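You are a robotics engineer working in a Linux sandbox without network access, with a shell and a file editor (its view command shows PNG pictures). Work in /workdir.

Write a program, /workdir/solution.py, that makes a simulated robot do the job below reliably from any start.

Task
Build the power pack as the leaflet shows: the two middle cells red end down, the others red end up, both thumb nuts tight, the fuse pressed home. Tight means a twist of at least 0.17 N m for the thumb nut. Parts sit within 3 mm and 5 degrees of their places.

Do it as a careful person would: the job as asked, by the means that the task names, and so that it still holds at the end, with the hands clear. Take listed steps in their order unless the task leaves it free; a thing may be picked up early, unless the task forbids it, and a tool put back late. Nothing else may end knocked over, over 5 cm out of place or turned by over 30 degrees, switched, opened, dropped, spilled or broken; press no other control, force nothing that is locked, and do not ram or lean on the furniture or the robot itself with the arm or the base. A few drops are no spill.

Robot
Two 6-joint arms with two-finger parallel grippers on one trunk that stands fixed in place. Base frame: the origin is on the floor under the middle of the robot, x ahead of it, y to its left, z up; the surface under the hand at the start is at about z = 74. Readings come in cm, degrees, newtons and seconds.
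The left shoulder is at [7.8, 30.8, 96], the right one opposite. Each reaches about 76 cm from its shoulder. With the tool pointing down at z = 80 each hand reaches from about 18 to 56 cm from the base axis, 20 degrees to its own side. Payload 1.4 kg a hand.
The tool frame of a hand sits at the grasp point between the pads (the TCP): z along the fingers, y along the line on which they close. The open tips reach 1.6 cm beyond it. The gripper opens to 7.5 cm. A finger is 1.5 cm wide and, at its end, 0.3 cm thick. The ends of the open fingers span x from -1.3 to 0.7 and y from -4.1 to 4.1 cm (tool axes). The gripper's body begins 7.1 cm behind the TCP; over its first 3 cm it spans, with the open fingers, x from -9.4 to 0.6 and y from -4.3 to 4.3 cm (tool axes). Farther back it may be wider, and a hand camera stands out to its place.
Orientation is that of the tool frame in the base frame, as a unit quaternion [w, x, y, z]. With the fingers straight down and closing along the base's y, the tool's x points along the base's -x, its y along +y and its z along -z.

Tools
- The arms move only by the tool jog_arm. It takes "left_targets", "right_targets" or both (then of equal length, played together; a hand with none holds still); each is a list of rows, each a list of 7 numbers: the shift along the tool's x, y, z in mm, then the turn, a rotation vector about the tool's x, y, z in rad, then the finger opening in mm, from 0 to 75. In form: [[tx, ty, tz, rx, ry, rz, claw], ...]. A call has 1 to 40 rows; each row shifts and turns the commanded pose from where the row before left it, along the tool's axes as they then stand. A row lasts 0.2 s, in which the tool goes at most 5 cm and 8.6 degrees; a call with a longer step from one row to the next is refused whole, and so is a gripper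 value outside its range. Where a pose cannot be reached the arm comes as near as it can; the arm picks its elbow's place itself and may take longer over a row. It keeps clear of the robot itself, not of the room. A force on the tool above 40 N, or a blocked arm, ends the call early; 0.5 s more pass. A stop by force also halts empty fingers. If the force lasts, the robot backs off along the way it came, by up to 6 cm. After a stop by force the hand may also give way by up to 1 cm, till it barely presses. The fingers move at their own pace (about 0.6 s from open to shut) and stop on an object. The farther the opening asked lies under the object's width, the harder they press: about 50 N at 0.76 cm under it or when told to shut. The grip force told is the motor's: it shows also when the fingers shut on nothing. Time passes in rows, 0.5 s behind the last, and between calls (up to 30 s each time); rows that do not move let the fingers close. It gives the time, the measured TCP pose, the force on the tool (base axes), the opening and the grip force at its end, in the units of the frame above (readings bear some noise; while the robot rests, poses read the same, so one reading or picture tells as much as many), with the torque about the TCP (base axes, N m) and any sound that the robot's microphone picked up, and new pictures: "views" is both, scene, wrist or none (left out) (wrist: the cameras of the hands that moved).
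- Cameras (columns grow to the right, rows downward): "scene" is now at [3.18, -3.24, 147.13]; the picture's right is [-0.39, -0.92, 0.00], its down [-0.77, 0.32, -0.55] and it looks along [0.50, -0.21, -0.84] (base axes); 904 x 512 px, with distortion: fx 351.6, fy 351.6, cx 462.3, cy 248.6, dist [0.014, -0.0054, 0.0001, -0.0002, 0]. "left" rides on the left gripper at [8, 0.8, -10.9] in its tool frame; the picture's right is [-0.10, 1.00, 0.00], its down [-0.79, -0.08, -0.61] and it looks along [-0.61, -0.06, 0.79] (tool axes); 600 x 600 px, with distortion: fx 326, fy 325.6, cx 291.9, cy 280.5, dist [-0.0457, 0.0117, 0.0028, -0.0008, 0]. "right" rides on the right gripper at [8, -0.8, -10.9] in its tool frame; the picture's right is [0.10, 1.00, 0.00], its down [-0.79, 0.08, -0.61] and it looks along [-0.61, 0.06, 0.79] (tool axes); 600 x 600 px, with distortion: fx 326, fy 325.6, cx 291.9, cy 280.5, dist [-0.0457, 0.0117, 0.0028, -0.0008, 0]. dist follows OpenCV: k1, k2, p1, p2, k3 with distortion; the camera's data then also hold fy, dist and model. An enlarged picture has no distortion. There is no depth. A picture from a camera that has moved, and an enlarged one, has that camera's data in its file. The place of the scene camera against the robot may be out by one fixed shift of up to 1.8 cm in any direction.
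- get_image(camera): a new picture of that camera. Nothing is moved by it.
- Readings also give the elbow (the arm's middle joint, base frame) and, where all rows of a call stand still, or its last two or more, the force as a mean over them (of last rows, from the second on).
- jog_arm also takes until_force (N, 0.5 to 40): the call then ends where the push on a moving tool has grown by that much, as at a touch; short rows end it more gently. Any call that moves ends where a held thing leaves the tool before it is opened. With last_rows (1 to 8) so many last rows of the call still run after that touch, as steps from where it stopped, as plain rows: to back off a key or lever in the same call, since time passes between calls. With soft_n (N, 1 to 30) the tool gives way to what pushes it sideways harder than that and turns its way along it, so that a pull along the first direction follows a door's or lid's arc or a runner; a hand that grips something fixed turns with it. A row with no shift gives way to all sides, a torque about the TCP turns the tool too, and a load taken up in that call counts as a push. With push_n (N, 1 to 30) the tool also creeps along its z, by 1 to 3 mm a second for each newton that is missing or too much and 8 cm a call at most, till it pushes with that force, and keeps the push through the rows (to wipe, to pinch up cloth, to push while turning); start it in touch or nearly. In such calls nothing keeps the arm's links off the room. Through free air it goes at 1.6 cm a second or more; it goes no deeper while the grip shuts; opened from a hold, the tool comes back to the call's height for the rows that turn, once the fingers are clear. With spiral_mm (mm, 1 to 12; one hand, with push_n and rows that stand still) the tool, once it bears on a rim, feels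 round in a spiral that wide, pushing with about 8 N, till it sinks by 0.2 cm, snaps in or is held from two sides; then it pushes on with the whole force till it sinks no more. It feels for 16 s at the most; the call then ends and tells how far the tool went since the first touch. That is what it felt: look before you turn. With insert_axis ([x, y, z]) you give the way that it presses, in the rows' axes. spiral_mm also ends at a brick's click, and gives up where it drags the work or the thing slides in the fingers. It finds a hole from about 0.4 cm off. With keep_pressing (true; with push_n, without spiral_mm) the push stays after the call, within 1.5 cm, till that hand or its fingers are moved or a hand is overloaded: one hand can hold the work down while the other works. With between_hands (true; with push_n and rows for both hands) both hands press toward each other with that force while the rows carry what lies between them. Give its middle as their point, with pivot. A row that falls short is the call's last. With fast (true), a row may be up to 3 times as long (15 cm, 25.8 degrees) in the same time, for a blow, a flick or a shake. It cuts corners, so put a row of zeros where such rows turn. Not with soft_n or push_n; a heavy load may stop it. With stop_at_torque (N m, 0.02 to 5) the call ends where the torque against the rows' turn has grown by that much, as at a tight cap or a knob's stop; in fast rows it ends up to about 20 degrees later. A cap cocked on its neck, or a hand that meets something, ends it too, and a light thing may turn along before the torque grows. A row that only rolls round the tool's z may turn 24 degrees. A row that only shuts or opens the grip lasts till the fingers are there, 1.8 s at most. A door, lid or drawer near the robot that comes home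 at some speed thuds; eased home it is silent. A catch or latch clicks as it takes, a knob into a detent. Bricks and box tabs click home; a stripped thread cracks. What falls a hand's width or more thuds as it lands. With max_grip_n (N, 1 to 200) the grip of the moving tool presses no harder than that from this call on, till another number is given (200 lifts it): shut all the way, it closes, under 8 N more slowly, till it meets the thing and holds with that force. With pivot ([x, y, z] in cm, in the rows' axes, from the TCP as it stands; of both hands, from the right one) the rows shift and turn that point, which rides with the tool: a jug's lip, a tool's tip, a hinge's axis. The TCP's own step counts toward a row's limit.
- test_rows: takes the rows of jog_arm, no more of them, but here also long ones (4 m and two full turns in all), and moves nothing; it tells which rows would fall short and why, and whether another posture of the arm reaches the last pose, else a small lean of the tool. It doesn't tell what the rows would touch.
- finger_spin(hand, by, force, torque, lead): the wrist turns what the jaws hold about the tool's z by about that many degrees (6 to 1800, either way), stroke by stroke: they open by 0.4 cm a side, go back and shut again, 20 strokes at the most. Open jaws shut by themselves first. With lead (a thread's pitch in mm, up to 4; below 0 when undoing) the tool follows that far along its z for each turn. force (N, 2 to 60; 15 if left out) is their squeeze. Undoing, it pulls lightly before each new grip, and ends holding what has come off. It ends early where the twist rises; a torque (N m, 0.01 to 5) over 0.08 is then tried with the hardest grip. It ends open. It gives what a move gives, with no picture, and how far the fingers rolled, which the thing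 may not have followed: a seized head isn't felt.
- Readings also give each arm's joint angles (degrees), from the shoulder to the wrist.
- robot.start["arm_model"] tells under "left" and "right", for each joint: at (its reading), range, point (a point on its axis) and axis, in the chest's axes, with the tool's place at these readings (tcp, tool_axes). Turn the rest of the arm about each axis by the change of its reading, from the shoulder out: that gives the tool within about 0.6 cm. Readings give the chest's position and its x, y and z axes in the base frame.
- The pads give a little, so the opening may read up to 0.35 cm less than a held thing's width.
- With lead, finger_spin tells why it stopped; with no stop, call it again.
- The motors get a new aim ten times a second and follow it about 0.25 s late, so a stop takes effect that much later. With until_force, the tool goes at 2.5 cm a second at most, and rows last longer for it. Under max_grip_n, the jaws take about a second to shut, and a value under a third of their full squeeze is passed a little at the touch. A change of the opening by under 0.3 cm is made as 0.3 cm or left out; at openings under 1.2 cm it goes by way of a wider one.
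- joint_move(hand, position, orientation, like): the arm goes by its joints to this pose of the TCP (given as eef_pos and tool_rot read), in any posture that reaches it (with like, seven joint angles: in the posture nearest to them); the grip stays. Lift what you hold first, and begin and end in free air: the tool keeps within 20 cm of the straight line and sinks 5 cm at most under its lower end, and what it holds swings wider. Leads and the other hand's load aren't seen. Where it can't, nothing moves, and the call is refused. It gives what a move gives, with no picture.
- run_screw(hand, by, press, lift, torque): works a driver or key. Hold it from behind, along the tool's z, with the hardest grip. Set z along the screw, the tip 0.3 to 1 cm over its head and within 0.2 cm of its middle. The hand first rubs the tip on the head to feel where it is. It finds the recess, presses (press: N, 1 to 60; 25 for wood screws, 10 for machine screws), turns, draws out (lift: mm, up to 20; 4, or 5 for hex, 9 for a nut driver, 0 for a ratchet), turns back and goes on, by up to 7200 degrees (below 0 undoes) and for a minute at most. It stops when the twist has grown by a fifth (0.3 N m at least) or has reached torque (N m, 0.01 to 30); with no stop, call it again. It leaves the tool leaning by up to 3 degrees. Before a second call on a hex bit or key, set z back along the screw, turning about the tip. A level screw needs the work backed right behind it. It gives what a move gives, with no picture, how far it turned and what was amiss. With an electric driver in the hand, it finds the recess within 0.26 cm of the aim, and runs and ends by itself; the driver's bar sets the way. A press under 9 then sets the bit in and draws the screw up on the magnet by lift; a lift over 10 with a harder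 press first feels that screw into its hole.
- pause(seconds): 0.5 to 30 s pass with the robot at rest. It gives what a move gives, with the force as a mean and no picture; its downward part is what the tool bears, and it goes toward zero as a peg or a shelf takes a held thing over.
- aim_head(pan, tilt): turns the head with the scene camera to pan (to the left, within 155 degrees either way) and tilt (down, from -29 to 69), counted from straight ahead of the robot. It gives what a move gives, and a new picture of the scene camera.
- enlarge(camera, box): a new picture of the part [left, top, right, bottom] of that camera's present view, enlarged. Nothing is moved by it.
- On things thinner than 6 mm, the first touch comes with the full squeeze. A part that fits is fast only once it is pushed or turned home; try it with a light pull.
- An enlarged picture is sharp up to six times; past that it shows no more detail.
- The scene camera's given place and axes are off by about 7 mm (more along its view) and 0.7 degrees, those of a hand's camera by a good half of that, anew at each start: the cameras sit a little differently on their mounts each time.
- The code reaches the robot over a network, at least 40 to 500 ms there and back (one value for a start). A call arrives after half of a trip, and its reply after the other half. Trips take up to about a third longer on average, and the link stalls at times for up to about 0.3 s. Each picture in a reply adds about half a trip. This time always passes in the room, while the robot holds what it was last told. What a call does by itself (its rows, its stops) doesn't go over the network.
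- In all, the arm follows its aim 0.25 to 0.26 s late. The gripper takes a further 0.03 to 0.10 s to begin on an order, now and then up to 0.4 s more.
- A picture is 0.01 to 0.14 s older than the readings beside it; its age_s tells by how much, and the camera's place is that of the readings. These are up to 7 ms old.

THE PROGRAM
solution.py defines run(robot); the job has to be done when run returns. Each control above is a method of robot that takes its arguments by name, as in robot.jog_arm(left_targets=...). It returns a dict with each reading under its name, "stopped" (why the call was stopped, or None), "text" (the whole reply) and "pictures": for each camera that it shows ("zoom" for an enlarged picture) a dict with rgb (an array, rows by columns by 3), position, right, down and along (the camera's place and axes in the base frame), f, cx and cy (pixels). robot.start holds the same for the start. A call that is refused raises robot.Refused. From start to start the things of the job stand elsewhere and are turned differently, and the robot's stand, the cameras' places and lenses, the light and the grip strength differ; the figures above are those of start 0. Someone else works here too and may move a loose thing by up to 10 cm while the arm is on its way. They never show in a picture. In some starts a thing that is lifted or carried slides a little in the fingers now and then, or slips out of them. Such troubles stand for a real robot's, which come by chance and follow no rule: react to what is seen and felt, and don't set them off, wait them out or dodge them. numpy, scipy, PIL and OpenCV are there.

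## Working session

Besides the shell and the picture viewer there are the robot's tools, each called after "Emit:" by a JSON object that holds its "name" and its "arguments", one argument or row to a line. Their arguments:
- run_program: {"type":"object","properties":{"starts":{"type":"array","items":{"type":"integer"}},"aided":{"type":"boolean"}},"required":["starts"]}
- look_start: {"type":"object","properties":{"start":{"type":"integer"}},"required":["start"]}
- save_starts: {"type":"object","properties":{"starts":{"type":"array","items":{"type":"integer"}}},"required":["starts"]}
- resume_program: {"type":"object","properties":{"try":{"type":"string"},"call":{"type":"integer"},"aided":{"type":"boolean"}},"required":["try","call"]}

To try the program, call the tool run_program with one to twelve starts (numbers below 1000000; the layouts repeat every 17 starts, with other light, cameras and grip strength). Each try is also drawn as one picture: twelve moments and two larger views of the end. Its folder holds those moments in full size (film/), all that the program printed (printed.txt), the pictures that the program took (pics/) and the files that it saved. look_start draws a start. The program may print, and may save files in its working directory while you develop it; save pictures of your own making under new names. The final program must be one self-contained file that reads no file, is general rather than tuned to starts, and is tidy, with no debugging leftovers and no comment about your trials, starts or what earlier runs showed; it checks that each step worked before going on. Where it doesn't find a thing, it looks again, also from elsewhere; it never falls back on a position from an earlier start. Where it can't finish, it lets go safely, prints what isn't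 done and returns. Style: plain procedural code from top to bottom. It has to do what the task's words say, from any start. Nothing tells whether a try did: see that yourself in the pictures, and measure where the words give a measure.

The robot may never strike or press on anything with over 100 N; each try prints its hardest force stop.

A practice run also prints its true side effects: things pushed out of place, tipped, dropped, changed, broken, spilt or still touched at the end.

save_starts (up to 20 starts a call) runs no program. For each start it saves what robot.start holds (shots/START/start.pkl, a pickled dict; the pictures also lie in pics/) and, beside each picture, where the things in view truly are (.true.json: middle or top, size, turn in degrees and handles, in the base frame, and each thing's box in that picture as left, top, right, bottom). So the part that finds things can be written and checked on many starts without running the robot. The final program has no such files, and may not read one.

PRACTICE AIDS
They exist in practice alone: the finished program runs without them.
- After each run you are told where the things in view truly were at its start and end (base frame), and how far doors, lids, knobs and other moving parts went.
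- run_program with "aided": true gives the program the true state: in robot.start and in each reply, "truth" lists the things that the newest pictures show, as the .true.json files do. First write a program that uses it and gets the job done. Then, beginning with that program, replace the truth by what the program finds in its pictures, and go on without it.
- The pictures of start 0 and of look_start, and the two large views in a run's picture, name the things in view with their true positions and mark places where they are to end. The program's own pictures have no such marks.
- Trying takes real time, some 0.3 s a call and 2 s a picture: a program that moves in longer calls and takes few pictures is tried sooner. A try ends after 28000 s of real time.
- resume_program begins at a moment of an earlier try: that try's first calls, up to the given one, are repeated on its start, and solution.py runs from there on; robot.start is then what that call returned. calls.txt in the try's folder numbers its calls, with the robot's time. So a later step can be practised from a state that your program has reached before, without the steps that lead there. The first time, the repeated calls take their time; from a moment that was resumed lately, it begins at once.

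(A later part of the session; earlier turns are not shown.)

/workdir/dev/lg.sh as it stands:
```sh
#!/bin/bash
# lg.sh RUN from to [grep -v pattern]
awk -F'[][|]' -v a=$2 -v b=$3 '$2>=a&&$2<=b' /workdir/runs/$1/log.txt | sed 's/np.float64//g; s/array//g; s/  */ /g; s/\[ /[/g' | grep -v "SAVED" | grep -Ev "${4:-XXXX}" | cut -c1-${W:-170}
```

Emit:
{"name": "run_program", "arguments": {
  "starts": [107,108,109,110],
  "aided": true
}}

```text
start 107: the program ran to its end; ended at 2030 s after 784 calls; force stops 0; side effects: none; picture: runs/056_start107/film.png
truly, at the start (base frame, cm): pack base middle [59.9, -2.5, 78.9], turned -84.0 degrees; cell middle [64.8, 15.1, 77.2], turned -48.0 degrees; cell middle [60.2, 14.7, 77.2], turned -79.0 degrees; cell middle [54.9, 12.1, 77.6], turned -90.0 degrees; cell middle [40.7, 24.1, 77.2], turned 64.0 degrees; cell middle [49.5, 16.7, 77.6], turned -90.0 degrees; cell middle [34.2, 7.6, 77.2], turned 117.0 degrees; spacer frame middle [34.4, 18.6, 74.4], turned 93.0 degrees; wide contact cap middle [40.8, -28.7, 74.6], turned -71.0 degrees; narrow contact cap middle [54.2, -36.0, 74.6], turned 173.0 degrees; protection board middle [41.7, 9.5, 75.4], turned 76.0 degrees; thumb nut middle [43.4, -10.7, 74.7], turned -44.0 degrees; thumb nut middle [41.1, -15.8, 74.7], turned -126.0 degrees; fuse middle [34.0, -13.0, 74.4], turned -175.0 degrees; blue plug middle [38.1, 41.5, 74.6], turned -90.0 degrees; white plug middle [37.9, 37.0, 74.6], turned -90.0 degrees
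truly, at the end (base frame, cm): pack base middle [38.3, -4.4, 78.9], turned -109.0 degrees; cell middle [35.9, -6.3, 78.5], turned -125.0 degrees; cell middle [39.1, -7.4, 78.5], turned -139.0 degrees; cell middle [37.7, -1.2, 78.5], turned -158.0 degrees; cell middle [39.9, -4.9, 78.5], turned -83.0 degrees; cell middle [40.8, -2.3, 78.5], turned 149.0 degrees; cell middle [36.8, -3.8, 78.5], turned 78.0 degrees; spacer frame middle [38.3, -4.4, 80.6], turned 70.0 degrees; wide contact cap middle [38.8, -3.1, 81.7], turned 70.0 degrees; narrow contact cap middle [37.5, -6.9, 81.7], turned -110.0 degrees; protection board middle [38.3, -4.4, 82.4], turned -109.0 degrees; thumb nut middle [40.2, 0.9, 83.3], turned -106.0 degrees; thumb nut middle [36.5, -9.6, 83.3], turned -163.0 degrees; fuse middle [38.3, -4.4, 84.3], turned 70.0 degrees; blue plug middle [38.1, 41.5, 74.6], turned -90.0 degrees; white plug middle [37.9, 37.0, 74.6], turned -90.0 degrees
[192] T: the nut is not where it was
[932] INJECT down nut row 1 of 11 [37.8  2.3 86.7]
[934] T: something has slipped out of the right hand
[1349] T: the nut does not get tight
[1493] INJECT lift nut row 2 of 8 [ 41.  -15.4  78.8]
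[1495] T: something has slipped out of the right hand
[1874] INJECT lift fuse row 4 of 8 [41.2 13.9 79. ]
[1876] T: something has slipped out of the left hand
The pack is built.

start 108: the program ran to its end; ended at 2708 s after 1073 calls; force stops 0; side effects: bp nut on the floor; picture: runs/056_start108/film.png
truly, at the start (base frame, cm): pack base middle [50.5, -1.5, 78.9], turned -90.0 degrees; cell middle [59.9, 24.3, 77.2], turned 49.0 degrees; cell middle [54.9, 16.7, 77.6], turned -90.0 degrees; cell middle [59.3, -2.8, 77.2], turned 88.0 degrees; cell middle [47.3, 24.8, 77.2], turned -94.0 degrees; cell middle [49.5, 16.7, 77.6], turned -90.0 degrees; cell middle [34.6, -8.1, 77.2], turned -60.0 degrees; spacer frame middle [37.7, 16.3, 74.4], turned -115.0 degrees; wide contact cap middle [61.3, -9.6, 74.6], turned 108.0 degrees; narrow contact cap middle [35.8, -21.8, 74.6], turned 117.0 degrees; protection board middle [51.5, -19.0, 76.2], turned -97.0 degrees; thumb nut middle [35.7, 1.8, 74.7], turned 167.0 degrees; thumb nut middle [40.4, 1.4, 74.7], turned -76.0 degrees; fuse middle [42.7, -21.9, 74.4], turned -153.0 degrees; blue plug middle [38.1, 41.5, 74.6], turned -90.0 degrees; white plug middle [37.9, 37.0, 74.6], turned -90.0 degrees
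truly, at the end (base frame, cm): pack base middle [37.8, -4.5, 78.9], turned -88.0 degrees; cell middle [39.7, -7.1, 78.5], turned -43.0 degrees; cell middle [36.1, -1.8, 78.5], turned -151.0 degrees; cell middle [36.3, -7.2, 78.5], turned -169.0 degrees; cell middle [36.1, -4.5, 78.5], turned -40.0 degrees; spacer frame middle [37.8, -4.5, 80.6], turned -88.0 degrees; wide contact cap middle [37.8, -3.1, 81.7], turned 91.0 degrees; narrow contact cap middle [38.0, -7.1, 81.7], turned -89.0 degrees; protection board middle [37.9, -4.4, 82.4], turned -88.0 degrees; thumb nut middle [30.8, 29.0, 1.1], turned -12.0 degrees; thumb nut middle [37.6, 1.1, 83.3], turned 164.0 degrees; board rest middle [51.2, -21.7, 75.0], turned -97.0 degrees; blue plug middle [38.1, 41.5, 74.6], turned -90.0 degrees; white plug middle [37.9, 37.0, 74.6], turned -90.0 degrees; purple plug middle [38.1, 32.5, 74.5], turned -90.0 degrees; pink plug middle [38.1, 28.0, 74.5], turned -90.0 degrees
[131] T: the nut is not where it was
[281] T: something has slipped out of the left hand
[888] INJECT down nut row 1 of 11 [37.2  1.6 86.8]
[889] T: something has slipped out of the right hand
[1567] T: no nut is to be found
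[1897] T: no nut is to be found
[2246] T: no nut is to be found
[2579] T: no nut is to be found
[2708] T: the fingers did not shut on the nut
sist2(bench,action,*d)
  File "solution.py", line 2678, in persist
    log('==',action.__name__,d and d[0]['name']); ok=_persist(bench,action,*d)
                                                     ~~~~~~~~^^^^^^^^^^^^^^^^^
  File "solution.py", line 2462, in persist
    clear_hands(bench)
    ~~~~~~~~~~~^^^^^^^
  File "solution.py", line 2698, in clear_hands
    if DBG['troubles']>4: raise RuntimeError('given up')
                          ^^^^^^^^^^^^^^^^^^^^^^^^^^^^^^
RuntimeError: given up

start 109: the program ran to its end; ended at 1505 s after 681 calls; force stops 0; side effects: none; picture: runs/056_start109/film.png
truly, at the start (base frame, cm): pack base middle [49.7, -0.4, 78.9], turned -82.0 degrees; cell middle [62.8, 22.2, 77.2], turned -151.0 degrees; cell middle [56.6, 17.2, 77.6], turned -86.0 degrees; cell middle [60.2, 6.7, 77.2], turned -150.0 degrees; cell middle [50.9, 21.4, 77.6], turned -86.0 degrees; cell middle [51.2, 16.8, 77.6], turned -86.0 degrees; cell middle [40.1, 0.2, 77.2], turned -159.0 degrees; spacer frame middle [41.0, 17.1, 74.4], turned -87.0 degrees; wide contact cap middle [39.7, -23.7, 74.6], turned -51.0 degrees; narrow contact cap middle [33.8, 10.0, 74.6], turned -9.0 degrees; protection board middle [58.7, -32.3, 75.4], turned -124.0 degrees; thumb nut middle [35.8, -10.3, 74.7], turned 106.0 degrees; thumb nut middle [36.6, -4.4, 74.7], turned -88.0 degrees; fuse middle [39.3, -15.6, 74.4], turned -76.0 degrees; pink plug middle [38.1, 28.0, 74.5], turned -90.0 degrees; purple plug middle [38.1, 32.5, 74.5], turned -90.0 degrees
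truly, at the end (base frame, cm): pack base middle [38.8, -7.6, 78.9], turned -88.0 degrees; cell middle [40.7, -10.2, 78.5], turned 135.0 degrees; cell middle [37.0, -4.9, 78.5], turned -168.0 degrees; cell middle [37.2, -10.3, 78.5], turned 156.0 degrees; cell middle [40.4, -4.8, 78.5], turned -178.0 degrees; cell middle [37.1, -7.6, 78.5], turned 122.0 degrees; cell middle [40.5, -7.6, 78.5], turned -106.0 degrees; spacer frame middle [38.8, -7.6, 80.6], turned -88.0 degrees; wide contact cap middle [38.8, -6.3, 81.7], turned 92.0 degrees; narrow contact cap middle [38.9, -10.3, 81.7], turned 92.0 degrees; protection board middle [38.8, -7.6, 82.4], turned -88.0 degrees; thumb nut middle [38.6, -2.0, 83.3], turned -10.0 degrees; thumb nut middle [39.0, -13.2, 83.3], turned -67.0 degrees; fuse middle [38.8, -7.7, 84.3], turned 92.0 degrees; blue plug middle [38.1, 41.5, 74.6], turned -90.0 degrees; white plug middle [37.9, 37.0, 74.6], turned -90.0 degrees
[742] INJECT down nut row 2 of 11 [38.4 -1.9 86.8]
[743] T: something has slipped out of the right hand
[1096] INJECT trim nut row 1 of 11 [ 38.5 -13.2  86.3]
[1098] T: something has slipped out of the right hand
[1398] INJECT lift fuse row 1 of 8 [ 43.5 -32.   78.6]
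[1400] T: something has slipped out of the right hand
The pack is built.

start 110: the program ran to its end; ended at 1669 s after 644 calls; force stops 0; side effects: none; picture: runs/056_start110/film.png
truly, at the start (base frame, cm): pack base middle [45.5, -1.5, 78.9], turned -90.0 degrees; cell middle [60.0, 15.3, 77.2], turned 19.0 degrees; cell middle [49.9, 16.7, 77.6], turned -90.0 degrees; cell middle [59.7, 7.4, 77.2], turned 151.0 degrees; cell middle [45.0, 26.3, 77.2], turned 175.0 degrees; cell middle [44.5, 16.7, 77.6], turned -90.0 degrees; cell middle [35.8, 0.7, 77.2], turned 41.0 degrees; spacer frame middle [34.3, 22.3, 74.4], turned 178.0 degrees; wide contact cap middle [56.1, -14.3, 74.6], turned -17.0 degrees; narrow contact cap middle [35.9, -24.1, 74.6], turned 45.0 degrees; protection board middle [55.3, -31.1, 75.4], turned -88.0 degrees; thumb nut middle [31.6, -13.9, 74.7], turned 46.0 degrees; thumb nut middle [32.9, -7.8, 74.7], turned 83.0 degrees; fuse middle [36.5, -34.6, 74.4], turned 116.0 degrees; blue plug middle [33.1, 41.5, 74.6], turned -90.0 degrees; white plug middle [32.9, 37.0, 74.6], turned -90.0 degrees
truly, at the end (base frame, cm): pack base middle [34.4, -0.8, 78.9], turned -107.0 degrees; cell middle [35.3, -3.8, 78.5], turned -44.0 degrees; cell middle [33.6, 2.3, 78.5], turned 158.0 degrees; cell middle [32.1, -2.8, 78.5], turned 58.0 degrees; cell middle [32.8, -0.2, 78.5], turned 78.0 degrees; cell middle [36.9, 1.4, 78.5], turned 166.0 degrees; spacer frame middle [34.4, -0.8, 80.6], turned 73.0 degrees; wide contact cap middle [34.8, 0.5, 81.7], turned 73.0 degrees; narrow contact cap middle [33.7, -3.3, 81.7], turned 73.0 degrees; protection board middle [34.4, -0.7, 82.4], turned -107.0 degrees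; thumb nut middle [36.0, 4.6, 83.3], turned 109.0 degrees; thumb nut middle [32.8, -6.1, 83.3], turned -29.0 degrees; fuse middle [34.4, -0.7, 84.3], turned 73.0 degrees; blue plug middle [33.1, 41.5, 74.6], turned -90.0 degrees; white plug middle [32.9, 37.0, 74.6], turned -90.0 degrees; purple plug middle [33.2, 32.5, 74.5], turned -90.0 degrees
[636] T: the narrow cap is not where it was
[804] INJECT down nut row 1 of 11 [35.3  5.6 87.1]
[806] T: something has slipped out of the right hand
[1154] INJECT lift nut row 3 of 8 [ 29.4 -19.4  78.9]
[1155] T: something has slipped out of the right hand
[1545] INJECT lift fuse row 3 of 8 [ 36.4 -34.6  78.8]
[1547] T: something has slipped out of the right hand
The pack is built.
```

```bash
cd /workdir/dev; grep -n "TROUBLE\|INJECT\|STOP\|SOUND" ../runs/056_start108/log.txt | cut -c1-150; W=190 ./lg.sh 056_start108 30 150 "locate [^n].* True\|renew_aim" | head -120
```

```text
26:[45|131] TROUBLE the nut is not where it was
80:[107|279] STOP jog_arm stopped in row 7 (left hand): the held thing left the tool; the commanded pose is now the measured one
81:[108|281] TROUBLE something has slipped out of the left hand
327:[395|886] SOUND thud
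329:[396|887] SOUND thud, thud
330:[397|888] INJECT down nut row 1 of 11 [37.2  1.6 86.8]
331:[398|889] TROUBLE something has slipped out of the right hand
455:[639|1567] TROUBLE no nut is to be found
496:[767|1897] TROUBLE no nut is to be found
536:[894|2246] TROUBLE no nut is to be found
575:[1020|2579] TROUBLE no nut is to be found
599:[1073|2708] TROUBLE the fingers did not shut on the nut
[30|100] > renew_aim right
[32|101] locate cell True [0.89] moved [0.03 0. -0.33] turn [-0. 0.77 0.06] at [34.38 -8.15 73.84]
[35|107] grasp right cell lean 0 miss [-0.05 0.11 -0.13 -0.23 -0.21 0.12] w 1.72 q [32. 36. 100. 44. -1. 50.]
[37|110] hold cell score [0.39, 0.9] change [-0.05 0.06 0.1 -0.16 0.4 0.04] vs grip [-0.09 0.06 -0.02 -0.16 0.19 0.04] w 1.7
[37|110] > put_down right cell
[39|114] hold cell score [0.93, 0.94] change [-0. -0. 0. 0. -0. 0.] vs grip [-0.09 0.06 -0.02 -0.16 0.19 0.04] w 1.7
[42|120] PLAN (([50.4, -1.5]), (-90.0), (37.8)) (([36.5, -4.5]), (-90.0), (0.2)) [('nut', ([40., 1.])), ('nut', ([36., 2.]))] 3.6s
[42|120] > pick_up nut right
[43|130] > renew_aim right
[45|131] locate nut False [0.0, 0.0] moved [0. 0. 0.] turn [0. 0. 0.] at [40.24 1.31 73.99]
[45|131] TROUBLE the nut is not where it was
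[45|131] at find_again < pick_up < set_aside < ready_base < persist
[45|131] > clear_hands
[48|136] > renew_aim right
[50|142] > renew_aim right
[51|143] > renew_aim left
[52|144] > survey
[57|145] locate board True [0.91] moved [-0.01 -0.01 0.02] turn [-0.01 0.01 -0.01] at [51.51 -19.08 74.8 ]
[57|145] locate rest True [0.93] moved [0.02 -0.02 -0.01] turn [0.39 0.24 0.08] at [51.24 -21.83 73.99]
[57|145] locate wide cap True [0.98] moved [-0.01 -0.01 0.02] turn [-0.07 0.08 -0.01] at [61.33 -9.57 74.04]
[57|145] locate narrow cap True [0.94] moved [0.07 -0.05 -0.11] turn [-0.37 0.8 0.11] at [35.83 -22. 73.87]
[57|145] locate cell True [0.94] moved [0.03 -0.01 -0.02] turn [-0.02 -0.05 0.25] at [59.18 -2.75 74.16]
[57|145] locate cell True [0.95] moved [0.02 -0.01 -0.03] turn [-0.05 0.11 -11.58] at [59.6 24.25 74.14]
[57|145] locate cell True [0.93] moved [0.03 0. -0.02] turn [-0.06 -0.06 -0.45] at [46.98 24.72 74.16]
[57|145] locate cell True [0.94] moved [0.35 -0.08 -0.02] turn [0.18 0.2 -6.01] at [38.44 -31.08 73.73]
[57|145] locate cell True [0.91] moved [-0. -0. -0.01] turn [-0.03 0.2 -6.15] at [54.86 16.76 74.17]
[57|145] locate cell True [0.88] moved [-0.01 -0. -0.01] turn [0.25 0.1 -6.84] at [49.41 16.75 74.17]
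[57|145] locate holder True [0.99] moved [-0.06 -0.04 0.11] turn [0.07 0.1 -0.06] at [51.88 16.68 74.2 ]
[57|145] locate frame True [1.0] moved [0.03 0. -0.03] turn [-0.05 -0.09 0.02] at [37.47 16.23 73.96]
[57|145] locate fuse True [0.8, 0.8] moved [0.06 -0.04 -0.11] turn [0. -0.43 0.36] at [43.42 -23.52 74.32]
[57|145] locate nut True [0.85] moved [0.05 0.01 -0.09] turn [0.12 -0.24 5.12] at [35.56 1.7 73.91]
[57|145] found [] missing ['nut']
[61|153] SEEK nut near [35.7 -4.2 74. ] score 1.00 [35.5 -4.3 74.9] up [0.01 -0. 1. ] cpu 2 TRUE [[35.7, 1.8, 74.7], [36.0, -4.1, 74.7]]
[64|166] SEEK nut near [35.5 -4.3 74.9] score 0.98 [35.6 -4.2 74.9] up [-0. 0. 1.] cpu 2 TRUE [[35.7, 1.8, 74.7], [36.0, -4.1, 74.7]]
[64|166] SIZE nut [35.5 -4.3 74.9] to [35.59 -4.21 74.89] up [-0. 0. 1.] TRUE [[36.0, -4.1, 74.7]]
[64|166] PLAN (([50.4, -1.5]), (-90.0), (37.8)) (([36.5, -4.5]), (-90.0), (0.2)) [('nut', ([36., 2.])), ('nut', ([36., -4.]))] 4.2s
[64|166] > pick_up nut right
[66|178] locate nut True [0.98] moved [-0.16 0.17 0.27] turn [-0.26 0.21 -0.42] at [35.35 1.86 74.26]
[69|184] grasp right nut lean 10 miss [0.02 -0.02 0.1 -0.07 -0.08 -0.1 ] w 2.3 q [47. 48. 86. 36. 3. 15.]
[71|187] hold nut score [0.77, 0.96] change [-0.01 0.05 -0.01 -0.05 0.08 -0.01] vs grip [0.01 0.05 0.09 -0.05 -0. -0.01] w 2.3
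[71|187] > put_down right nut
[71|187] > renew_aim right
[73|193] > renew_aim right
[75|194] hold nut score [0.97] change [0. 0. 0. 0. 0. 0.] vs grip [0.01 0.05 0.09 -0.05 -0. -0.01] w 2.3
[78|200] PLAN (([50.4, -1.5]), (-90.0), (37.8)) (([36.5, -4.5]), (-90.0), (0.2)) [('nut', ([36., -4.]))] 2.7s
[78|200] > pick_up nut right
[80|208] locate nut True [0.98] moved [0.15 -0.02 0.01] turn [0.26 0.78 -3.82] at [35.74 -4.23 74.2 ]
[83|214] grasp right nut lean 10 miss [-0.08 0.03 0. -0.16 -0.02 -0.01] w 2.3 q [41. 42. 99. 30. 2. 10.]
[85|216] hold nut score [0.82, 0.96] change [0.01 0.04 0.01 0.18 -0.37 -0. ] vs grip [-0.08 0.04 0.01 0.18 -0.4 -0. ] w 2.3
[85|216] > put_down right nut
[87|222] hold nut score [0.95, 0.95] change [0. 0. -0. -0. 0. 0.] vs grip [-0.08 0.04 0.01 0.18 -0.4 -0. ] w 2.3
[90|228] PLAN (([50.4, -1.5]), (-90.0), (37.8)) (([36.5, -4.5]), (-90.0), (0.2)) [] 0.2s
[90|228] > slide_base
[90|228] > renew_aim right
[93|234] pack score [0.84] change [0.03 -0.06 -0.03 -0.13 0.31 0.04]
[96|241] grasp right base lean 10 miss [-0.07 -0.03 0.24 0.07 0.11 -0.2 ] w 1.1 q [28. 61. 55. 56. -6. -32.]
[100|251] pack score [0.84] change [0.22 0.26 -0.05 -0.23 0.39 -0.18]
[100|251] PLAN (([37.4, -4.6]), (-90.0), (0.5)) [] [] 0.1s
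[100|251] == seat_part middle cell 1
[100|251] > pick_up cell left
[103|270] locate cell True [0.85] moved [0.02 0.05 -0.6 ] turn [1.16 0.12 -4.61] at [46.97 24.77 73.58]
[106|277] grasp left cell lean -10 miss [0.04 -0.08 0.1 -0.23 -0.01 0.16] w 1.7 q [2. 46. 84. 53. 9. -72.]
[107|279] STOP jog_arm stopped in row 7 (left hand): the held thing left the tool; the commanded pose is now the measured one
[108|281] TROUBLE something has slipped out of the left hand
[108|281] at drive < move < glide < lift < pick_up < take < fetch < place_part < seat_part < persist
[108|281] > clear_hands
[112|287] > renew_aim right
[113|288] > renew_aim left
[115|293] > survey
[120|294] locate board True [0.91] moved [-0.02 -0. 0.03] turn [-0.02 0. 0.01] at [51.5 -19.08 74.82]
[120|294] locate rest True [0.93] moved [-0.01 0. 0.03] turn [0.33 0.11 0. ] at [51.21 -21.81 74.03]
[120|294] locate wide cap True [0.98] moved [-0. -0.01 0.02] turn [-0.07 0.07 -0.01] at [61.34 -9.57 74.03]
[120|294] locate narrow cap True [0.94] moved [0.07 -0.05 -0.13] turn [-0.35 0.76 0.12] at [35.84 -22. 73.86]
[120|294] locate cell True [0.94] moved [0.03 -0.01 -0.02] turn [-0.02 -0.01 0.25] at [59.17 -2.75 74.16]
[120|294] locate cell True [0.95] moved [0.02 -0.01 -0.03] turn [-0.03 0.11 -11.57] at [59.6 24.25 74.14]
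[120|294] locate cell True [0.94] moved [0.37 -0.08 -0.02] turn [0.2 0.11 -6.26] at [38.45 -31.08 73.73]
[120|294] locate cell True [0.91] moved [-0. -0. -0.01] turn [-0.01 0.19 -6.16] at [54.87 16.76 74.17]
[120|294] locate cell True [0.88] moved [-0.01 0. -0.01] turn [0.26 0.08 -6.95] at [49.41 16.75 74.17]
[120|294] locate holder True [0.99] moved [-0.07 -0.04 0.12] turn [0.08 0.1 -0.05] at [51.87 16.68 74.21]
[120|294] locate frame True [1.0] moved [0.03 0. -0.03] turn [-0.05 -0.1 0.02] at [37.47 16.23 73.96]
[120|294] locate fuse True [0.8, 0.8] moved [0.06 -0.04 -0.11] turn [0.01 -0.42 0.37] at [43.41 -23.52 74.33]
[120|294] locate nut True [0.96] moved [0.56 0.11 0.01] turn [0.06 -0.04 -0.94] at [44.04 -37.81 73.93]
[120|294] locate nut True [0.96] moved [0.33 0.06 -0.01] turn [-0.23 -0.19 -0.59] at [39.32 -25.95 73.95]
[120|294] found [] missing ['cell']
[124|303] SEEK cell near [47. 24.5 74. ] score 0.93 [47.3 24.9 76.9] up [0.02 0.01 1. ] cpu 2 TRUE [[47.2, 24.7, 77.2], [49.5, 16.7, 77.6]]
[126|313] SEEK cell near [47.3 24.9 76.9] score 0.90 [47.2 24.1 76.5] up [0.03 -0.03 1. ] cpu 2 TRUE [[47.2, 24.7, 77.2], [49.5, 16.7, 77.6]]
[126|313] SIZE cell [47.3 24.9 76.9] to [46.9 24.68 76.8 ] up [0.03 -0.03 1. ] TRUE [[47.2, 24.7, 77.2]]
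[126|313] > pick_up cell left
[128|321] locate cell True [0.9] moved [0.43 -0.08 -0.09] turn [-0.93 -0.86 8.74] at [47.24 24.68 73.46]
[131|328] grasp left cell lean 20 miss [-0.03 0.06 0.04 -0.01 -0.15 -0.07] w 1.7 q [-7. 34. 104. 24. 4. 13.]
[133|330] hold cell score [0.57, 0.89] change [0.01 -0.03 -0.15 -0.64 -0.26 0.24] vs grip [-0.02 -0.03 -0.11 -0.64 -0.41 0.24] w 1.7
[133|330] > hand_over left None
[134|336] > renew_aim left
[136|337] hold cell score [0.88, 0.88] change [0. 0. -0. 0. 0. 0.] vs grip [-0.02 -0.03 -0.11 -0.64 -0.41 0.24] w 1.7
[141|349] grasp right cell lean -10 miss [-0.15 0.04 -0.1 0.2 0.01 -0.31] w 1.72 q [15. 22. 143. -66. -61. 24.]
[144|358] > renew_aim right
[147|365] hold cell score [0.62, 0.92] change [0.02 0.05 0.06 0.1 -0.12 0.02] vs grip [-0.12 0.05 -0.04 0.1 -0.1 0.02] w 1.72
[147|365] pack score [0.78] change [-0.06 -0.16 0.07 -0.26 -0.36 0.25]
[150|370] hold cell score [0.93, 0.92] change [-0. 0. -0. 0. 0. -0.] vs grip [-0.12 0.05 -0.04 0.1 -0.1 0.02] w 1.72
[150|370] pack score [0.79] change [0.03 0.06 0.01 0.08 0.01 -0.09]
```

```bash
cd /workdir/dev; W=200 ./lg.sh 056_start108 385 520 "locate [^n].* True\|renew_aim\|swing" | head -70; W=200 ./lg.sh 056_start108 1015 1075 "locate [^n].* True\|renew_aim\|swing"; grep -n "^39[3-8]\b" ../runs/056_start108/calls.txt | cut -c1-200
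```

```text
[385|867] locate nut True [0.98] moved [0. 0.08 0.03] turn [-0.53 0.47 -2.32] at [43.48 -37.85 73.95]
[388|873] grasp right nut lean 10 miss [-0.03 -0.06 0.04 0.29 0.05 0.22] w 2.3 q [-11. 40. 103. 27. -1. -9.]
[390|876] hold nut score [0.81, 0.97] change [0.01 0.05 0. 0.06 0.23 0.01] vs grip [-0.02 0.05 0.04 0.06 0.28 0.01] w 2.3
[391|880] > renew_aim right
[393|881] hold nut score [0.96] change [0. -0. -0. 0. -0. -0.] vs grip [-0.02 0.05 0.04 0.06 0.28 0.01] w 2.3
[393|881] pack score [0.75] change [0.1 0.12 -0. 0.25 -0.35 -0.31]
[395|886] TEXT heard: thud
[395|886] SOUND thud
[396|887] TEXT heard: thud, thud
[396|887] SOUND thud, thud
[397|888] INJECT down nut row 1 of 11 [37.2 1.6 86.8]
[398|889] TROUBLE something has slipped out of the right hand
[398|889] at drive < hover < enter < enter < place_part < seat_part < persist
[398|889] > clear_hands
[402|896] > renew_aim right
[404|901] > renew_aim left
[405|902] > survey
[410|904] locate rest True [0.94] moved [0.06 -0.03 -0.06] turn [0.51 0.2 0.06] at [51.28 -21.85 73.93]
[410|904] locate holder True [1.0] moved [-0.09 0.28 0.11] turn [0.1 0.23 1.49] at [51.85 17. 74.2 ]
[410|904] locate fuse True [0.79, 0.73, 0.79] moved [0.55 -0.16 -0.14] turn [-0.07 -0.82 0.34] at [43.46 -23.55 74.25]
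[410|904] locate nut True [0.94] moved [0.33 0.06 -0.01] turn [-0.31 -0.29 -0.7 ] at [39.33 -25.95 73.95]
[410|904] found [] missing ['nut']
[414|911] SEEK nut near [40.4 -20.6 76. ] score 0.64 [41.4 -21.1 75.1] up [-0.29 0.58 -0.76] cpu 1 TRUE [[39.3, -25.8, 74.7]]
[418|926] > renew_aim left
[426|941] SEEK nut near [40.8 -19.5 76. ] score 0.29 [35.1 -11.6 84. ] up [0.85 -0.45 0.26] cpu 1 TRUE [[39.3, -25.8, 74.7]]
[430|952] SEEK nut near [41.3 -21. 76. ] score 0.32 [40.9 -21. 76.6] up [0.3 -0.71 0.63] cpu 1 TRUE [[39.3, -25.8, 74.7]]
[433|964] > pick_up nut right
[435|978] locate nut True [0.94] moved [-0.05 0.09 -0.08] turn [0.3 -0.09 -0.18] at [38.95 -25.92 73.88]
[435|978] locate fuse True [1.0] moved [0.09 -0.11 -0.17] turn [0.03 -0.03 0.02] at [43. -23.5 74.22]
[439|987] grasp right nut lean 0 miss [0.07 0.23 -0.2 -0.43 0.11 -0.02] w 2.28 q [-1. 33. 119. 29. 0. 90.]
[441|989] hold nut score [0.78, 0.99] change [0.02 0.05 -0.05 -0.09 0.1 0.04] vs grip [0.09 0.05 -0.25 -0.09 0.22 0.04] w 2.28
[443|998] hold nut score [0.87, 0.86] change [0. -0. 0. 0. -0. 0.] vs grip [0.09 0.05 -0.25 -0.09 0.22 0.04] w 2.28
[443|998] pack score [0.93] change [0. -0.05 0.06 -0.33 0.29 0.34]
[446|1003] hold nut score [0.75, 0.75] change [0. -0. 0. -0. -0. -0.] vs grip [0.09 0.05 -0.25 -0.09 0.22 0.04] w 2.28
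[446|1003] pack score [0.9] change [-0.02 -0.01 -0.01 0.02 -0.05 0.01]
[446|1003] trim [0.03 0.02] 0.14
[447|1006] ENTER thumb nut 1 [0 0] True [0.13 0.05 0.05 -0.31 -0.29 -0.05] [-3.9, -2.8, -1.3]
[448|1009] SINK True [0.05 0.03 0.04 -0.07 -0.18 -0.05] [-1.1, -0.7, -0.4]
[451|1012] pack score [0.77] change [-0.03 0.01 -0.02 0.28 0.2 -0.02]
[451|1012] SEAT nut [-0.01 -0.07 -0.08] tilt 0.6 [0.77, 0.58]
[451|1012] == g thumb nut 1
[451|1012] > tighten thumb nut 1
[451|1012] > renew_aim right
[454|1018] pack score [0.8] change [-0.08 -0.06 -0.03 -0.24 -0.14 0.04]
[454|1018] nut left 0.661 [37.33 -4.49] -89.8 []
[455|1021] swing [308. 308.] P 0.0 at 308.0 w 3.88 off [-0.13 0.26 0.31] [1.2, 1.3, -0.6] T 0.0
[456|1023] swing [308. 308.] P 0.0 at 307.9 w 3.88 off [-0.02 -0.01 -0.13] [-0.7, -1.5, 1.3] T -0.02
[458|1033] swing [308. 532.] P 6 at 531.5 w 2.24 off [-0.06 -0.12 0.05] [2.7, 3.0, 6.4] T 0.02
[460|1040] swing [531. 308.] P 0.0 at 308.3 w 3.92 off [0.03 -0.13 -0.14] [3.5, 4.5, 0.0] T -0.03
[461|1040] pack score [0.8] change [-0. 0. 0. -0. 0. -0.]
[461|1040] nut left 0.586 [37.44 -4.53] -90.1 []
[463|1050] swing [308. 532.] P 6 at 531.3 w 2.24 off [0.01 -0.23 0.13] [1.5, 1.3, 4.9] T 0.03
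[465|1057] swing [531. 308.] P 0.0 at 307.6 w 3.94 off [-0.01 -0.07 -0.11] [3.3, 3.8, -0.3] T 0.03
[466|1057] pack score [0.8] change [-0. 0. -0. 0. -0. 0.]
[466|1057] nut left 0.550 [37.33 -4.48] -90.2 []
[468|1068] swing [308. 532.] P 6 at 531.2 w 2.24 off [0.07 -0.16 0.01] [2.2, 3.6, 6.1] T 0.06
[470|1075] swing [531. 308.] P 0.0 at 308.1 w 3.94 off [0.04 0.05 -0.01] [4.2, 4.5, 0.4] T -0.01
[471|1075] pack score [0.78] change [-0. 0. 0. -0. 0. 0.]
[471|1075] nut left 0.456 [37.38 -4.46] -90.3 []
[473|1086] swing [308. 532.] P 6 at 531.2 w 2.24 off [0.01 -0.2 0.12] [2.3, 2.9, 6.3] T 0.06
[475|1093] swing [531. 308.] P 0.0 at 307.8 w 3.94 off [-0.04 -0.02 -0.01] [0.8, 1.3, -0.5] T -0.01
[476|1093] pack score [0.79] change [-0. 0. -0. 0. -0. 0.]
[476|1093] nut left 0.419 [37.37 -4.54] -90.3 []
[478|1104] swing [308. 532.] P 6 at 531.4 w 2.24 off [0.01 -0.19 0.16] [-1.5, 0.2, 5.5] T 0.04
[480|1110] swing [531. 308.] P 0.0 at 307.9 w 3.94 off [-0.01 0.02 -0.09] [0.6, 1.1, 0.4] T 0.02
[481|1110] pack score [0.78] change [-0. 0. -0. 0. -0. -0.]
[481|1110] nut left 0.369 [37.35 -4.5 ] -90.4 []
[483|1121] swing [308. 532.] P 6 at 531.3 w 2.24 off [0.06 -0.22 0.12] [0.6, 0.2, 5.8] T 0.0
[485|1128] swing [531. 308.] P 0.0 at 307.8 w 3.94 off [0.03 0.05 -0.06] [1.0, 1.8, 0.1] T -0.02
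[486|1128] pack score [0.77] change [0. 0. -0. 0. 0. -0.]
[1018|2570] SEEK nut near [30.7 34.4 76. ] score 0.74 [29.8 34.3 75.4] up [0.61 -0.79 -0. ] cpu 1 TRUE [[30.8, 29.0, 1.1]]
[1020|2579] SEEK nut near [29.8 34.3 75.4] score 0.04 [28.2 34.1 75.6] up [0.68 -0.71 -0.19] cpu 1 TRUE [[30.8, 29.0, 1.1]]
[1020|2579] SIZE nut [29.8 34.3 75.4] to [29.77 34.33 75.36] up [0.61 -0.79 -0. ] TRUE []
[1020|2579] TROUBLE no nut is to be found
[1020|2579] at fetch < place_part < seat_part < persist
[1020|2579] > clear_hands
[1022|2582] > renew_aim right
[1023|2583] > renew_aim left
[1025|2588] > survey
[1030|2589] locate rest True [0.94] moved [0.05 -0.03 -0.05] turn [0.5 0.16 0.04] at [51.27 -21.84 73.95]
[1030|2589] locate holder True [1.0] moved [-0.09 0.28 0.12] turn [0.09 0.23 1.49] at [51.85 17. 74.2 ]
[1030|2589] locate fuse True [0.8, 0.8] moved [0.54 -0.09 -0.12] turn [-0.08 -0.97 0.38] at [43.54 -23.59 74.1 ]
[1030|2589] found [] missing ['nut']
[1034|2597] SEEK nut near [41. -19.6 76. ] score 0.29 [35.5 -11. 83.8] up [-0.27 0.72 -0.64] cpu 1 TRUE []
[1038|2606] SEEK nut near [41.4 -21. 76. ] score 0.33 [40.9 -20.9 76.8] up [0.32 -0.72 0.62] cpu 1 TRUE []
[1045|2626] SEEK nut near [41.8 -20.8 74.4] score 0.37 [35.1 -13.1 83.1] up [0.27 -0.56 0.78] cpu 1 TRUE []
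[1046|2626] SEEK nut near [41.1 -20. 76. ] score 0.37 [34.7 -13. 83.3] up [0.27 -0.55 0.79] cpu 1 TRUE []
[1050|2639] SEEK nut near [41.2 -21.1 76. ] score 0.35 [41.5 -21.1 75.7] up [-0.46 0.89 -0.01] cpu 1 TRUE []
[1058|2663] SEEK nut near [40.7 -21. 76. ] score 0.22 [41. -21.2 75.7] up [0.14 -0.59 0.8 ] cpu 1 TRUE []
[1062|2673] SEEK nut near [41.8 -20.9 74.4] score 0.68 [37.3 -13.2 81.4] up [0.25 -0.5 0.83] cpu 2 TRUE []
[1065|2685] SEEK nut near [37.3 -13.2 81.4] score 0.89 [37.1 -12.2 75.8] up [-0.03 -1. 0.06] cpu 2 TRUE []
[1065|2685] SIZE nut [37.3 -13.2 81.4] to [36.41 -12.18 77.12] up [-0.03 -1. 0.06] TRUE []
[1065|2685] > pick_up nut right
[1066|2695] > renew_aim right
[1068|2696] locate nut True [0.8, 0.33] moved [0.18 0.04 0.07] turn [-0.12 -4.25 0.56] at [36.62 -11.43 77.14]
[1073|2708] grasp right nut lean 0 miss [-0.11 0.42 3.49 -0.47 -0.62 -0.48] w 3.8 q [4. 23. 142. -3. -35. 98.]
[1073|2708] TROUBLE the fingers did not shut on the nut
[1073|2708] at grasp < grasp < pick_up < take < fetch < place_part < seat_part < persist
[1073|2708] Traceback (most recent call last):
393:393 881.5 s enlarge
394:394 884.0 s jog_arm
395:395 885.5 s jog_arm
396:396 886.9 s jog_arm
397:397 887.8 s joint_move
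398:398 889.4 s pause
```

```bash
cd /workdir/dev; W=200 ./lg.sh 056_start107 395 580 "locate [^n].* True\|renew_aim\|swing" | head -70
```

```text
[397|974] SEEK nut near [37.9 -0.7 83.9] score 0.80 [38.2 -0.5 84.2] up [0. 0.01 1. ] cpu 2 TRUE [[38.6, 0.9, 83.9]]
[397|974] SIZE nut [37.9 -0.7 83.9] to [38.24 -0.43 84.2 ] up [0. 0.01 1. ] TRUE [[38.6, 0.9, 83.9]]
[399|988] > renew_aim left
[401|990] pack score [0.72] change [0.33 -0.03 0.18 0.45 -1.13 -0.2 ]
[401|990] SEAT nut [-0.02 0.07 0.14] tilt 0.3 [0.72, 0.75]
[401|990] == g thumb nut 1
[401|990] > tighten thumb nut 1
[402|999] > renew_aim left
[404|1000] pack score [0.74] change [-0.11 -0.17 0.06 -1.84 -0.14 0.1 ]
[404|1000] nut left 0.605 [38.49 -6.27] -86.4 []
[405|1006] swing [212. 340.] P 0.0 at 339.9 w 3.84 off [0.09 0.03 0.17] [3.4, -3.2, -0.4] T 0.01
[407|1012] swing [340. 436.] P 6 at 436.1 w 2.24 off [0.12 -0.02 0.27] [2.2, -2.0, 4.4] T 0.09
[409|1018] swing [436. 340.] P 0.0 at 340.2 w 3.94 off [0.16 -0.07 0.26] [-5.5, 5.3, -2.0] T -0.03
[410|1018] pack score [0.82] change [-0. -0. -0.01 0.01 0.04 -0.01]
[410|1018] nut left 0.681 [38.75 -5.89] -86.4 []
[411|1022] swing [340. 340.] P 0.0 at 339.8 w 3.94 off [0.02 0.23 0.13] [3.4, -2.9, 0.2] T -0.01
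[413|1028] swing [340. 436.] P 6 at 435.5 w 2.3 off [0.17 0.12 0.27] [1.9, -1.0, 4.3] T 0.03
[415|1034] swing [435. 340.] P 0.0 at 340.2 w 3.89 off [0.17 -0.1 0. ] [-1.5, 1.7, -0.7] T -0.04
[416|1034] pack score [0.79] change [-0. -0. 0. 0.01 0.03 -0.02]
[416|1034] nut left 0.670 [38.92 -5.9 ] -87.4 []
[417|1038] swing [339. 340.] P 0.0 at 339.9 w 3.89 off [-0.13 -0.25 -0.04] [1.8, -1.8, 0.4] T -0.02
[418|1041] swing [340. 340.] P 0.0 at 339.9 w 3.89 off [-0.02 0.04 0.12] [0.5, -0.7, -0.9] T 0.03
[420|1047] swing [340. 436.] P 6 at 436.0 w 2.3 off [-0.07 0.05 0.24] [0.6, 0.4, 4.2] T 0.0
[422|1053] swing [436. 340.] P 0.0 at 340.2 w 3.89 off [0.02 0.17 0.09] [1.1, -1.7, 0.1] T -0.04
[423|1053] pack score [0.83] change [-0. -0. -0. -0. 0.02 -0.02]
[423|1053] nut left 0.662 [39. -5.9] -87.3 []
[424|1057] swing [340. 332.] P 0.0 at 332.1 w 3.89 off [0.07 -0.14 -0.01] [-2.3, 2.9, -0.6] T -0.03
[426|1064] swing [332. 436.] P 6 at 436.0 w 2.19 off [-0.07 0.04 0.12] [1.0, -1.5, 4.5] T 0.03
[428|1069] swing [436. 332.] P 0.0 at 331.9 w 3.89 off [-0.02 -0.05 0.03] [2.6, -2.4, -0.3] T 0.01
[429|1069] pack score [0.8] change [0. -0. -0. -0.04 0.07 -0.03]
[429|1069] nut left 0.642 [38.98 -5.9 ] -87.5 []
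[430|1075] swing [332. 208.] P 0.0 at 208.2 w 3.89 off [0.07 -0.02 -0.08] [1.8, -1.9, -0.1] T -0.08
[432|1081] swing [208. 296.] P 6 at 295.4 w 2.12 off [-0.11 -0.06 0.07] [0.9, -1.3, 5.6] T 0.03
[434|1087] swing [295. 208.] P 0.0 at 207.8 w 3.93 off [-0.02 -0.02 -0.1 ] [1.5, -0.6, 0.4] T -0.01
[435|1087] pack score [0.76] change [-0. -0. 0. -0.01 -0.02 -0.02]
[435|1087] nut left 0.435 [38.67 -6.19] -87.8 []
[437|1094] swing [208. 300.] P 6 at 299.4 w 2.12 off [-0.15 -0.09 -0.07] [0.6, 0.7, 5.8] T 0.04
[439|1100] swing [299. 208.] P 0.0 at 208.0 w 3.93 off [-0.04 -0.06 0.11] [3.5, -2.7, -0.3] T -0.01
[440|1100] pack score [0.79] change [-0. -0. 0. 0. 0. -0.]
[440|1100] nut left 0.358 [38.81 -6.15] -87.7 []
[442|1108] swing [208. 304.] P 6 at 303.3 w 2.14 off [0.02 -0.15 0.23] [0.6, -0.9, 4.7] T 0.02
[444|1114] swing [303. 208.] P 0.0 at 207.9 w 3.94 off [0. 0.08 -0.02] [0.4, -0.5, 0.0] T 0.02
[445|1114] pack score [0.8] change [-0. -0. 0. 0. 0.01 0. ]
[445|1114] nut left 0.385 [38.74 -6.13] -87.7 []
[447|1122] swing [208. 304.] P 6 at 303.6 w 2.16 off [-0.14 -0.06 0.12] [-0.3, -0.5, 4.0] T -0.01
[449|1129] swing [303. 208.] P 0.0 at 207.9 w 3.84 off [-0.06 0.07 -0.16] [-1.3, 0.2, -0.6] T 0.01
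[450|1129] pack score [0.77] change [-0. -0. 0. 0. 0. -0.]
[450|1129] nut left 0.390 [38.73 -6.13] -87.8 []
[452|1137] swing [208. 308.] P 6 at 307.5 w 2.18 off [-0.16 0.01 0.02] [-0.7, -0.6, 5.7] T 0.05
[454|1142] swing [307. 208.] P 0.0 at 208.3 w 3.88 off [-0.15 -0. 0.09] [0.4, -0.2, -0.1] T 0.0
[455|1142] pack score [0.76] change [-0. -0. 0. 0.01 0.01 -0.01]
[455|1142] nut left 0.352 [38.78 -6.08] -87.6 []
[456|1148] swing [208. 328.] P 0.0 at 327.4 w 3.88 off [0.08 0.16 0.03] [0.8, 0.3, -0.9] T 0.02
[458|1154] swing [328. 432.] P 6 at 432.1 w 2.26 off [0.15 0.05 0.22] [-0.3, 0.3, 3.9] T 0.02
[460|1160] swing [432. 328.] P 0.0 at 328.1 w 3.86 off [-0.02 -0.19 -0.01] [-0.1, -0.8, -1.2] T 0.01
[461|1160] pack score [0.76] change [-0. -0. 0. 0.03 0.02 -0.02]
[461|1160] nut left 0.437 [39.14 -5.74] -88.6 []
[462|1165] swing [327. 208.] P 0.0 at 208.2 w 3.86 off [-0.01 -0.1 0.04] [1.0, -0.6, 0.5] T -0.03
[464|1172] swing [208. 300.] P 6 at 299.5 w 2.26 off [-0.12 -0.11 0.18] [2.5, -2.4, 6.1] T 0.0
[466|1178] swing [300. 208.] P 0.0 at 207.7 w 3.86 off [-0.04 -0.12 -0.05] [2.6, -1.1, 0.0] T 0.0
[467|1178] pack score [0.7] change [-0. -0. 0. -0.01 -0.01 0. ]
[467|1178] nut left 0.261 [38.85 -6.04] -89.2 []
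[468|1183] swing [207. 328.] P 0.0 at 328.1 w 3.86 off [0.11 0.1 0.08] [5.5, -5.0, 0.8] T -0.01
[470|1190] swing [328. 432.] P 6 at 432.4 w 2.14 off [0.05 0.05 0.28] [1.8, -0.9, 3.3] T -0.02
[472|1196] swing [432. 328.] P 0.0 at 328.2 w 3.94 off [0.08 -0.21 0.07] [-0.5, 0.6, -0.7] T -0.01
[473|1196] pack score [0.72] change [-0. -0. -0. 0.01 0.02 -0. ]
[473|1196] nut left 0.386 [39.2 -5.67] -89.6 []
[474|1200] swing [328. 344.] P 0.0 at 343.6 w 3.94 off [0.1 0.07 -0.04] [2.3, -2.3, 0.0] T 0.04
[476|1206] swing [344. 432.] P 6 at 431.8 w 2.12 off [0.09 0.07 0.1 ] [0.4, -0.2, 4.8] T 0.01
[478|1212] swing [432. 344.] P 0.0 at 344.3 w 3.93 off [0.02 -0.22 0.06] [-5.3, 4.8, -0.6] T -0.02
```

```bash
cd /workdir/dev; W=200 ./lg.sh 056_start107 478 600 "locate [^n].* True\|renew_aim\|pack score" | grep -v "P 0.0" | head -90
```

```text
[479|1212] pack score [0.81] change [0. -0. -0.01 -0. 0.02 -0.02]
[479|1212] nut left 0.390 [39.23 -5.68] -90.2 []
[482|1222] swing [332. 432.] P 6 at 431.4 w 2.21 off [-0.08 0.07 0.16] [-0.6, -1.0, 4.7] T 0.0
[485|1228] pack score [0.79] change [-0. -0. -0. -0.01 0.03 -0.02]
[485|1228] nut left 0.382 [39.26 -5.73] -90.2 []
[488|1240] swing [204. 300.] P 6 at 299.9 w 2.23 off [-0.1 -0.11 -0.04] [-1.8, 1.3, 4.5] T 0.0
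[491|1246] pack score [0.73] change [-0. -0. -0. -0.02 -0.01 -0.01]
[491|1246] nut left 0.166 [39.02 -5.96] -90.7 []
[493|1252] swing [204. 234.] P 6 at 234.5 w 2.28 off [-0.17 -0.01 -0.12] [-1.6, 0.2, 5.5] T 0.01
[494|1255] swing [234. 264.] P 6 at 263.1 w 2.28 off [-0.16 -0.04 -0.1 ] [1.8, -1.2, 6.9] T 0.02
[495|1258] swing [264. 292.] P 6 at 291.5 w 2.28 off [-0.18 -0.01 -0.07] [0.0, -0.4, 4.7] T 0.0
[498|1264] pack score [0.76] change [-0. -0. 0. 0. 0. 0.]
[498|1264] nut left 0.175 [39.05 -5.97] -90.7 []
[500|1270] swing [204. 234.] P 6 at 233.5 w 2.24 off [-0.13 0.02 0.15] [0.6, -0.7, 5.2] T 0.02
[501|1273] swing [234. 264.] P 6 at 262.9 w 2.24 off [-0.08 -0.03 0.16] [-2.4, 1.3, 4.9] T 0.04
[502|1277] swing [264. 294.] P 6 at 293.4 w 2.24 off [-0.14 0.01 0.18] [-3.7, 1.2, 2.6] T 0.04
[503|1279] swing [294. 296.] P 6 at 295.6 w 2.24 off [-0.14 -0. 0.19] [2.9, -2.3, 5.3] T 0.01
[506|1285] pack score [0.74] change [-0. -0. 0.01 0.01 0.01 -0.01]
[506|1285] nut left 0.124 [39.01 -5.97] -90.8 []
[508|1291] swing [204. 234.] P 6 at 233.4 w 2.24 off [-0.1 0.02 -0.03] [0.2, -1.8, 6.2] T 0.06
[509|1295] swing [234. 264.] P 6 at 263.0 w 2.24 off [-0.07 -0.02 -0.01] [-0.1, -0.6, 4.8] T 0.03
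[510|1298] swing [264. 292.] P 6 at 291.6 w 2.23 off [-0.09 0.01 -0.01] [4.2, -3.0, 6.9] T 0.02
[513|1303] pack score [0.77] change [-0. -0. 0. 0.01 0.01 0. ]
[513|1303] nut left 0.083 [39.07 -5.94] -90.9 []
[515|1309] swing [204. 234.] P 6 at 233.4 w 2.18 off [-0.15 -0.04 0.26] [0.5, -2.8, 4.6] T 0.03
[516|1312] swing [234. 264.] P 6 at 263.1 w 2.18 off [-0.14 -0.1 0.26] [2.3, -0.6, 4.3] T 0.03
[517|1316] swing [264. 294.] P 6 at 293.8 w 2.16 off [-0.2 -0. 0.28] [-0.3, 0.8, 4.7] T 0.01
[518|1318] swing [294. 296.] P 6 at 295.3 w 2.16 off [-0.19 0.01 0.28] [-2.2, 0.7, 2.5] T -0.01
[521|1324] pack score [0.76] change [-0. -0. 0. 0.01 0.01 0.01]
[521|1324] nut left 0.070 [39.08 -5.93] -91.2 []
[523|1330] swing [204. 234.] P 6 at 233.9 w 2.14 off [0.02 0.04 0.01] [-2.3, 0.8, 4.5] T -0.03
[524|1333] swing [234. 264.] P 6 at 263.2 w 2.12 off [0.01 0.02 0.03] [4.7, -3.6, 6.3] T 0.03
[525|1336] swing [264. 294.] P 6 at 293.8 w 2.12 off [0. -0.03 0.06] [-3.4, 2.6, 5.1] T 0.01
[526|1339] swing [294. 296.] P 6 at 295.6 w 2.12 off [0.01 -0.06 0.07] [-3.7, 1.7, 4.1] T 0.01
[529|1345] pack score [0.76] change [-0. -0. 0. 0.01 -0. 0. ]
[529|1345] nut left 0.048 [39.05 -5.91] -90.8 []
[530|1349] TROUBLE the nut does not get tight
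[530|1349] at tighten < persist
[530|1349] > clear_hands
[533|1354] > renew_aim right
[534|1355] > renew_aim left
[536|1362] > survey
[541|1363] locate rest True [0.93] moved [0.51 -0.2 -0.19] turn [0.16 0.1 0.26] at [51.55 -24.23 73.86]
[541|1363] locate holder True [1.0] moved [-0.34 0.11 0.02] turn [-0.01 0.03 -2.11] at [52.01 14.97 74.09]
[541|1363] locate fuse True [0.91] moved [-0.21 -0.04 0.03] turn [0.01 0.23 0.14] at [41.29 9.71 74.61]
[541|1363] locate nut True [0.95] moved [0.03 -0.03 -0.05] turn [0.04 0. -2.62] at [40.44 -17.42 73.94]
[541|1363] found [] missing []
[541|1363] > tighten thumb nut 1
[542|1373] > renew_aim left
[544|1374] pack score [0.77] change [0.01 -0.06 -0.02 -0.05 0.13 0.05]
[544|1374] nut left 0.078 [38.98 -5.9 ] -90.8 []
[548|1384] swing [204. 234.] P 6 at 233.6 w 2.12 off [-0.14 -0.03 0.23] [1.6, -2.0, 5.6] T 0.02
[549|1388] swing [234. 264.] P 6 at 263.3 w 2.12 off [-0.23 -0.06 0.25] [-0.8, 0.1, 5.1] T 0.02
[550|1391] swing [264. 294.] P 6 at 293.6 w 2.12 off [-0.25 -0.05 0.26] [3.5, -2.8, 5.5] T -0.01
[551|1393] swing [294. 300.] P 6 at 299.9 w 2.12 off [-0.25 -0.07 0.27] [1.9, -0.9, 5.7] T 0.0
[554|1399] pack score [0.75] change [-0. -0. 0. 0.01 0. -0. ]
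[554|1399] nut left 0.065 [39.09 -5.86] -90.7 []
[556|1406] swing [204. 234.] P 6 at 234.0 w 2.14 off [0.03 0.03 0.14] [-5.7, 2.5, 3.0] T 0.03
[557|1409] swing [234. 264.] P 6 at 263.6 w 2.12 off [0.05 0.01 0.13] [-0.6, -1.3, 5.2] T 0.06
[558|1412] swing [264. 294.] P 6 at 293.7 w 2.12 off [0.02 -0.05 0.17] [0.3, -1.9, 5.4] T 0.03
[559|1414] swing [294. 304.] P 6 at 303.5 w 2.12 off [0.01 -0.04 0.18] [-2.8, 0.7, 5.6] T 0.04
[562|1420] pack score [0.68, 0.68, 0.44, 0.39] change [-0. -0. 0. 0.01 0.03 -0. ]
[562|1420] nut left 0.028 [38.96 -5.95] -90.3 []
[564|1428] swing [204. 234.] P 6 at 233.9 w 2.21 off [-0.17 0. 0.09] [-0.1, -0.5, 4.9] T 0.01
[565|1431] swing [234. 264.] P 6 at 264.0 w 2.19 off [-0.18 0.04 0.1 ] [-0.6, 1.0, 4.8] T 0.01
[566|1434] swing [264. 292.] P 6 at 291.9 w 2.19 off [-0.12 0.1 0.14] [-3.9, 1.8, 4.5] T 0.02
[569|1440] pack score [0.7, 0.7, 0.46, 0.39] change [-0. -0. -0. -0.01 0.01 0.02]
[569|1440] nut left -0.010 [39.08 -5.89] -90.6 []
[572|1450] swing [204. 234.] P 6 at 233.1 w 2.14 off [0.1 0.13 0.13] [-1.6, 0.5, 3.5] T 0.11
[573|1453] swing [234. 264.] P 6 at 262.0 w 2.12 off [-0.06 0.11 0.11] [1.8, -1.1, 6.1] T 0.21
[574|1455] swing [264. 264.] P 16 at 262.6 w 2.12 off [-0.06 0.13 0.22] [0.3, 0.0, 14.6] T 0.22
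[575|1458] swing [264. 264.] P 26 at 262.9 w 2.12 off [-0.07 0.18 0.34] [-4.6, 3.3, 23.0] T 0.24
[576|1460] swing [264. 268.] P 26 at 265.6 w 2.14 off [0.06 0.31 0.47] [3.7, -3.3, 25.0] T 0.3
[577|1462] swing [268. 272.] P 26 at 269.2 w 2.14 off [-0.03 0.16 0.38] [0.7, -0.1, 23.7] T 0.34
[580|1469] pack score [0.7] change [0. -0. 0. 0.01 -0. 0. ]
[580|1469] nut left -0.038 [37.61 -5.49] -108.3 [0.21, 0.3, 0.34]
[581|1473] == seat_part thumb nut 2
[581|1473] > pick_up nut right
[584|1483] locate nut True [0.96] moved [-0.32 0.05 0.07] turn [-0.17 0.21 -2.45] at [40.09 -17.34 74.07]
[586|1488] grasp right nut lean 0 miss [0.03 0.01 -0.04 0.02 0.1 -0.02] w 2.14 q [17. 43. 98. 39. 0. 32.]
[589|1493] INJECT lift nut row 2 of 8 [41. -15.4 78.8]
[590|1495] TROUBLE something has slipped out of the right hand
[590|1495] at drive < move < glide < lift < pick_up < take < fetch < place_part < seat_part < persist
[590|1495] > clear_hands
[594|1502] > renew_aim right
[596|1507] > renew_aim left
[597|1508] > survey
```

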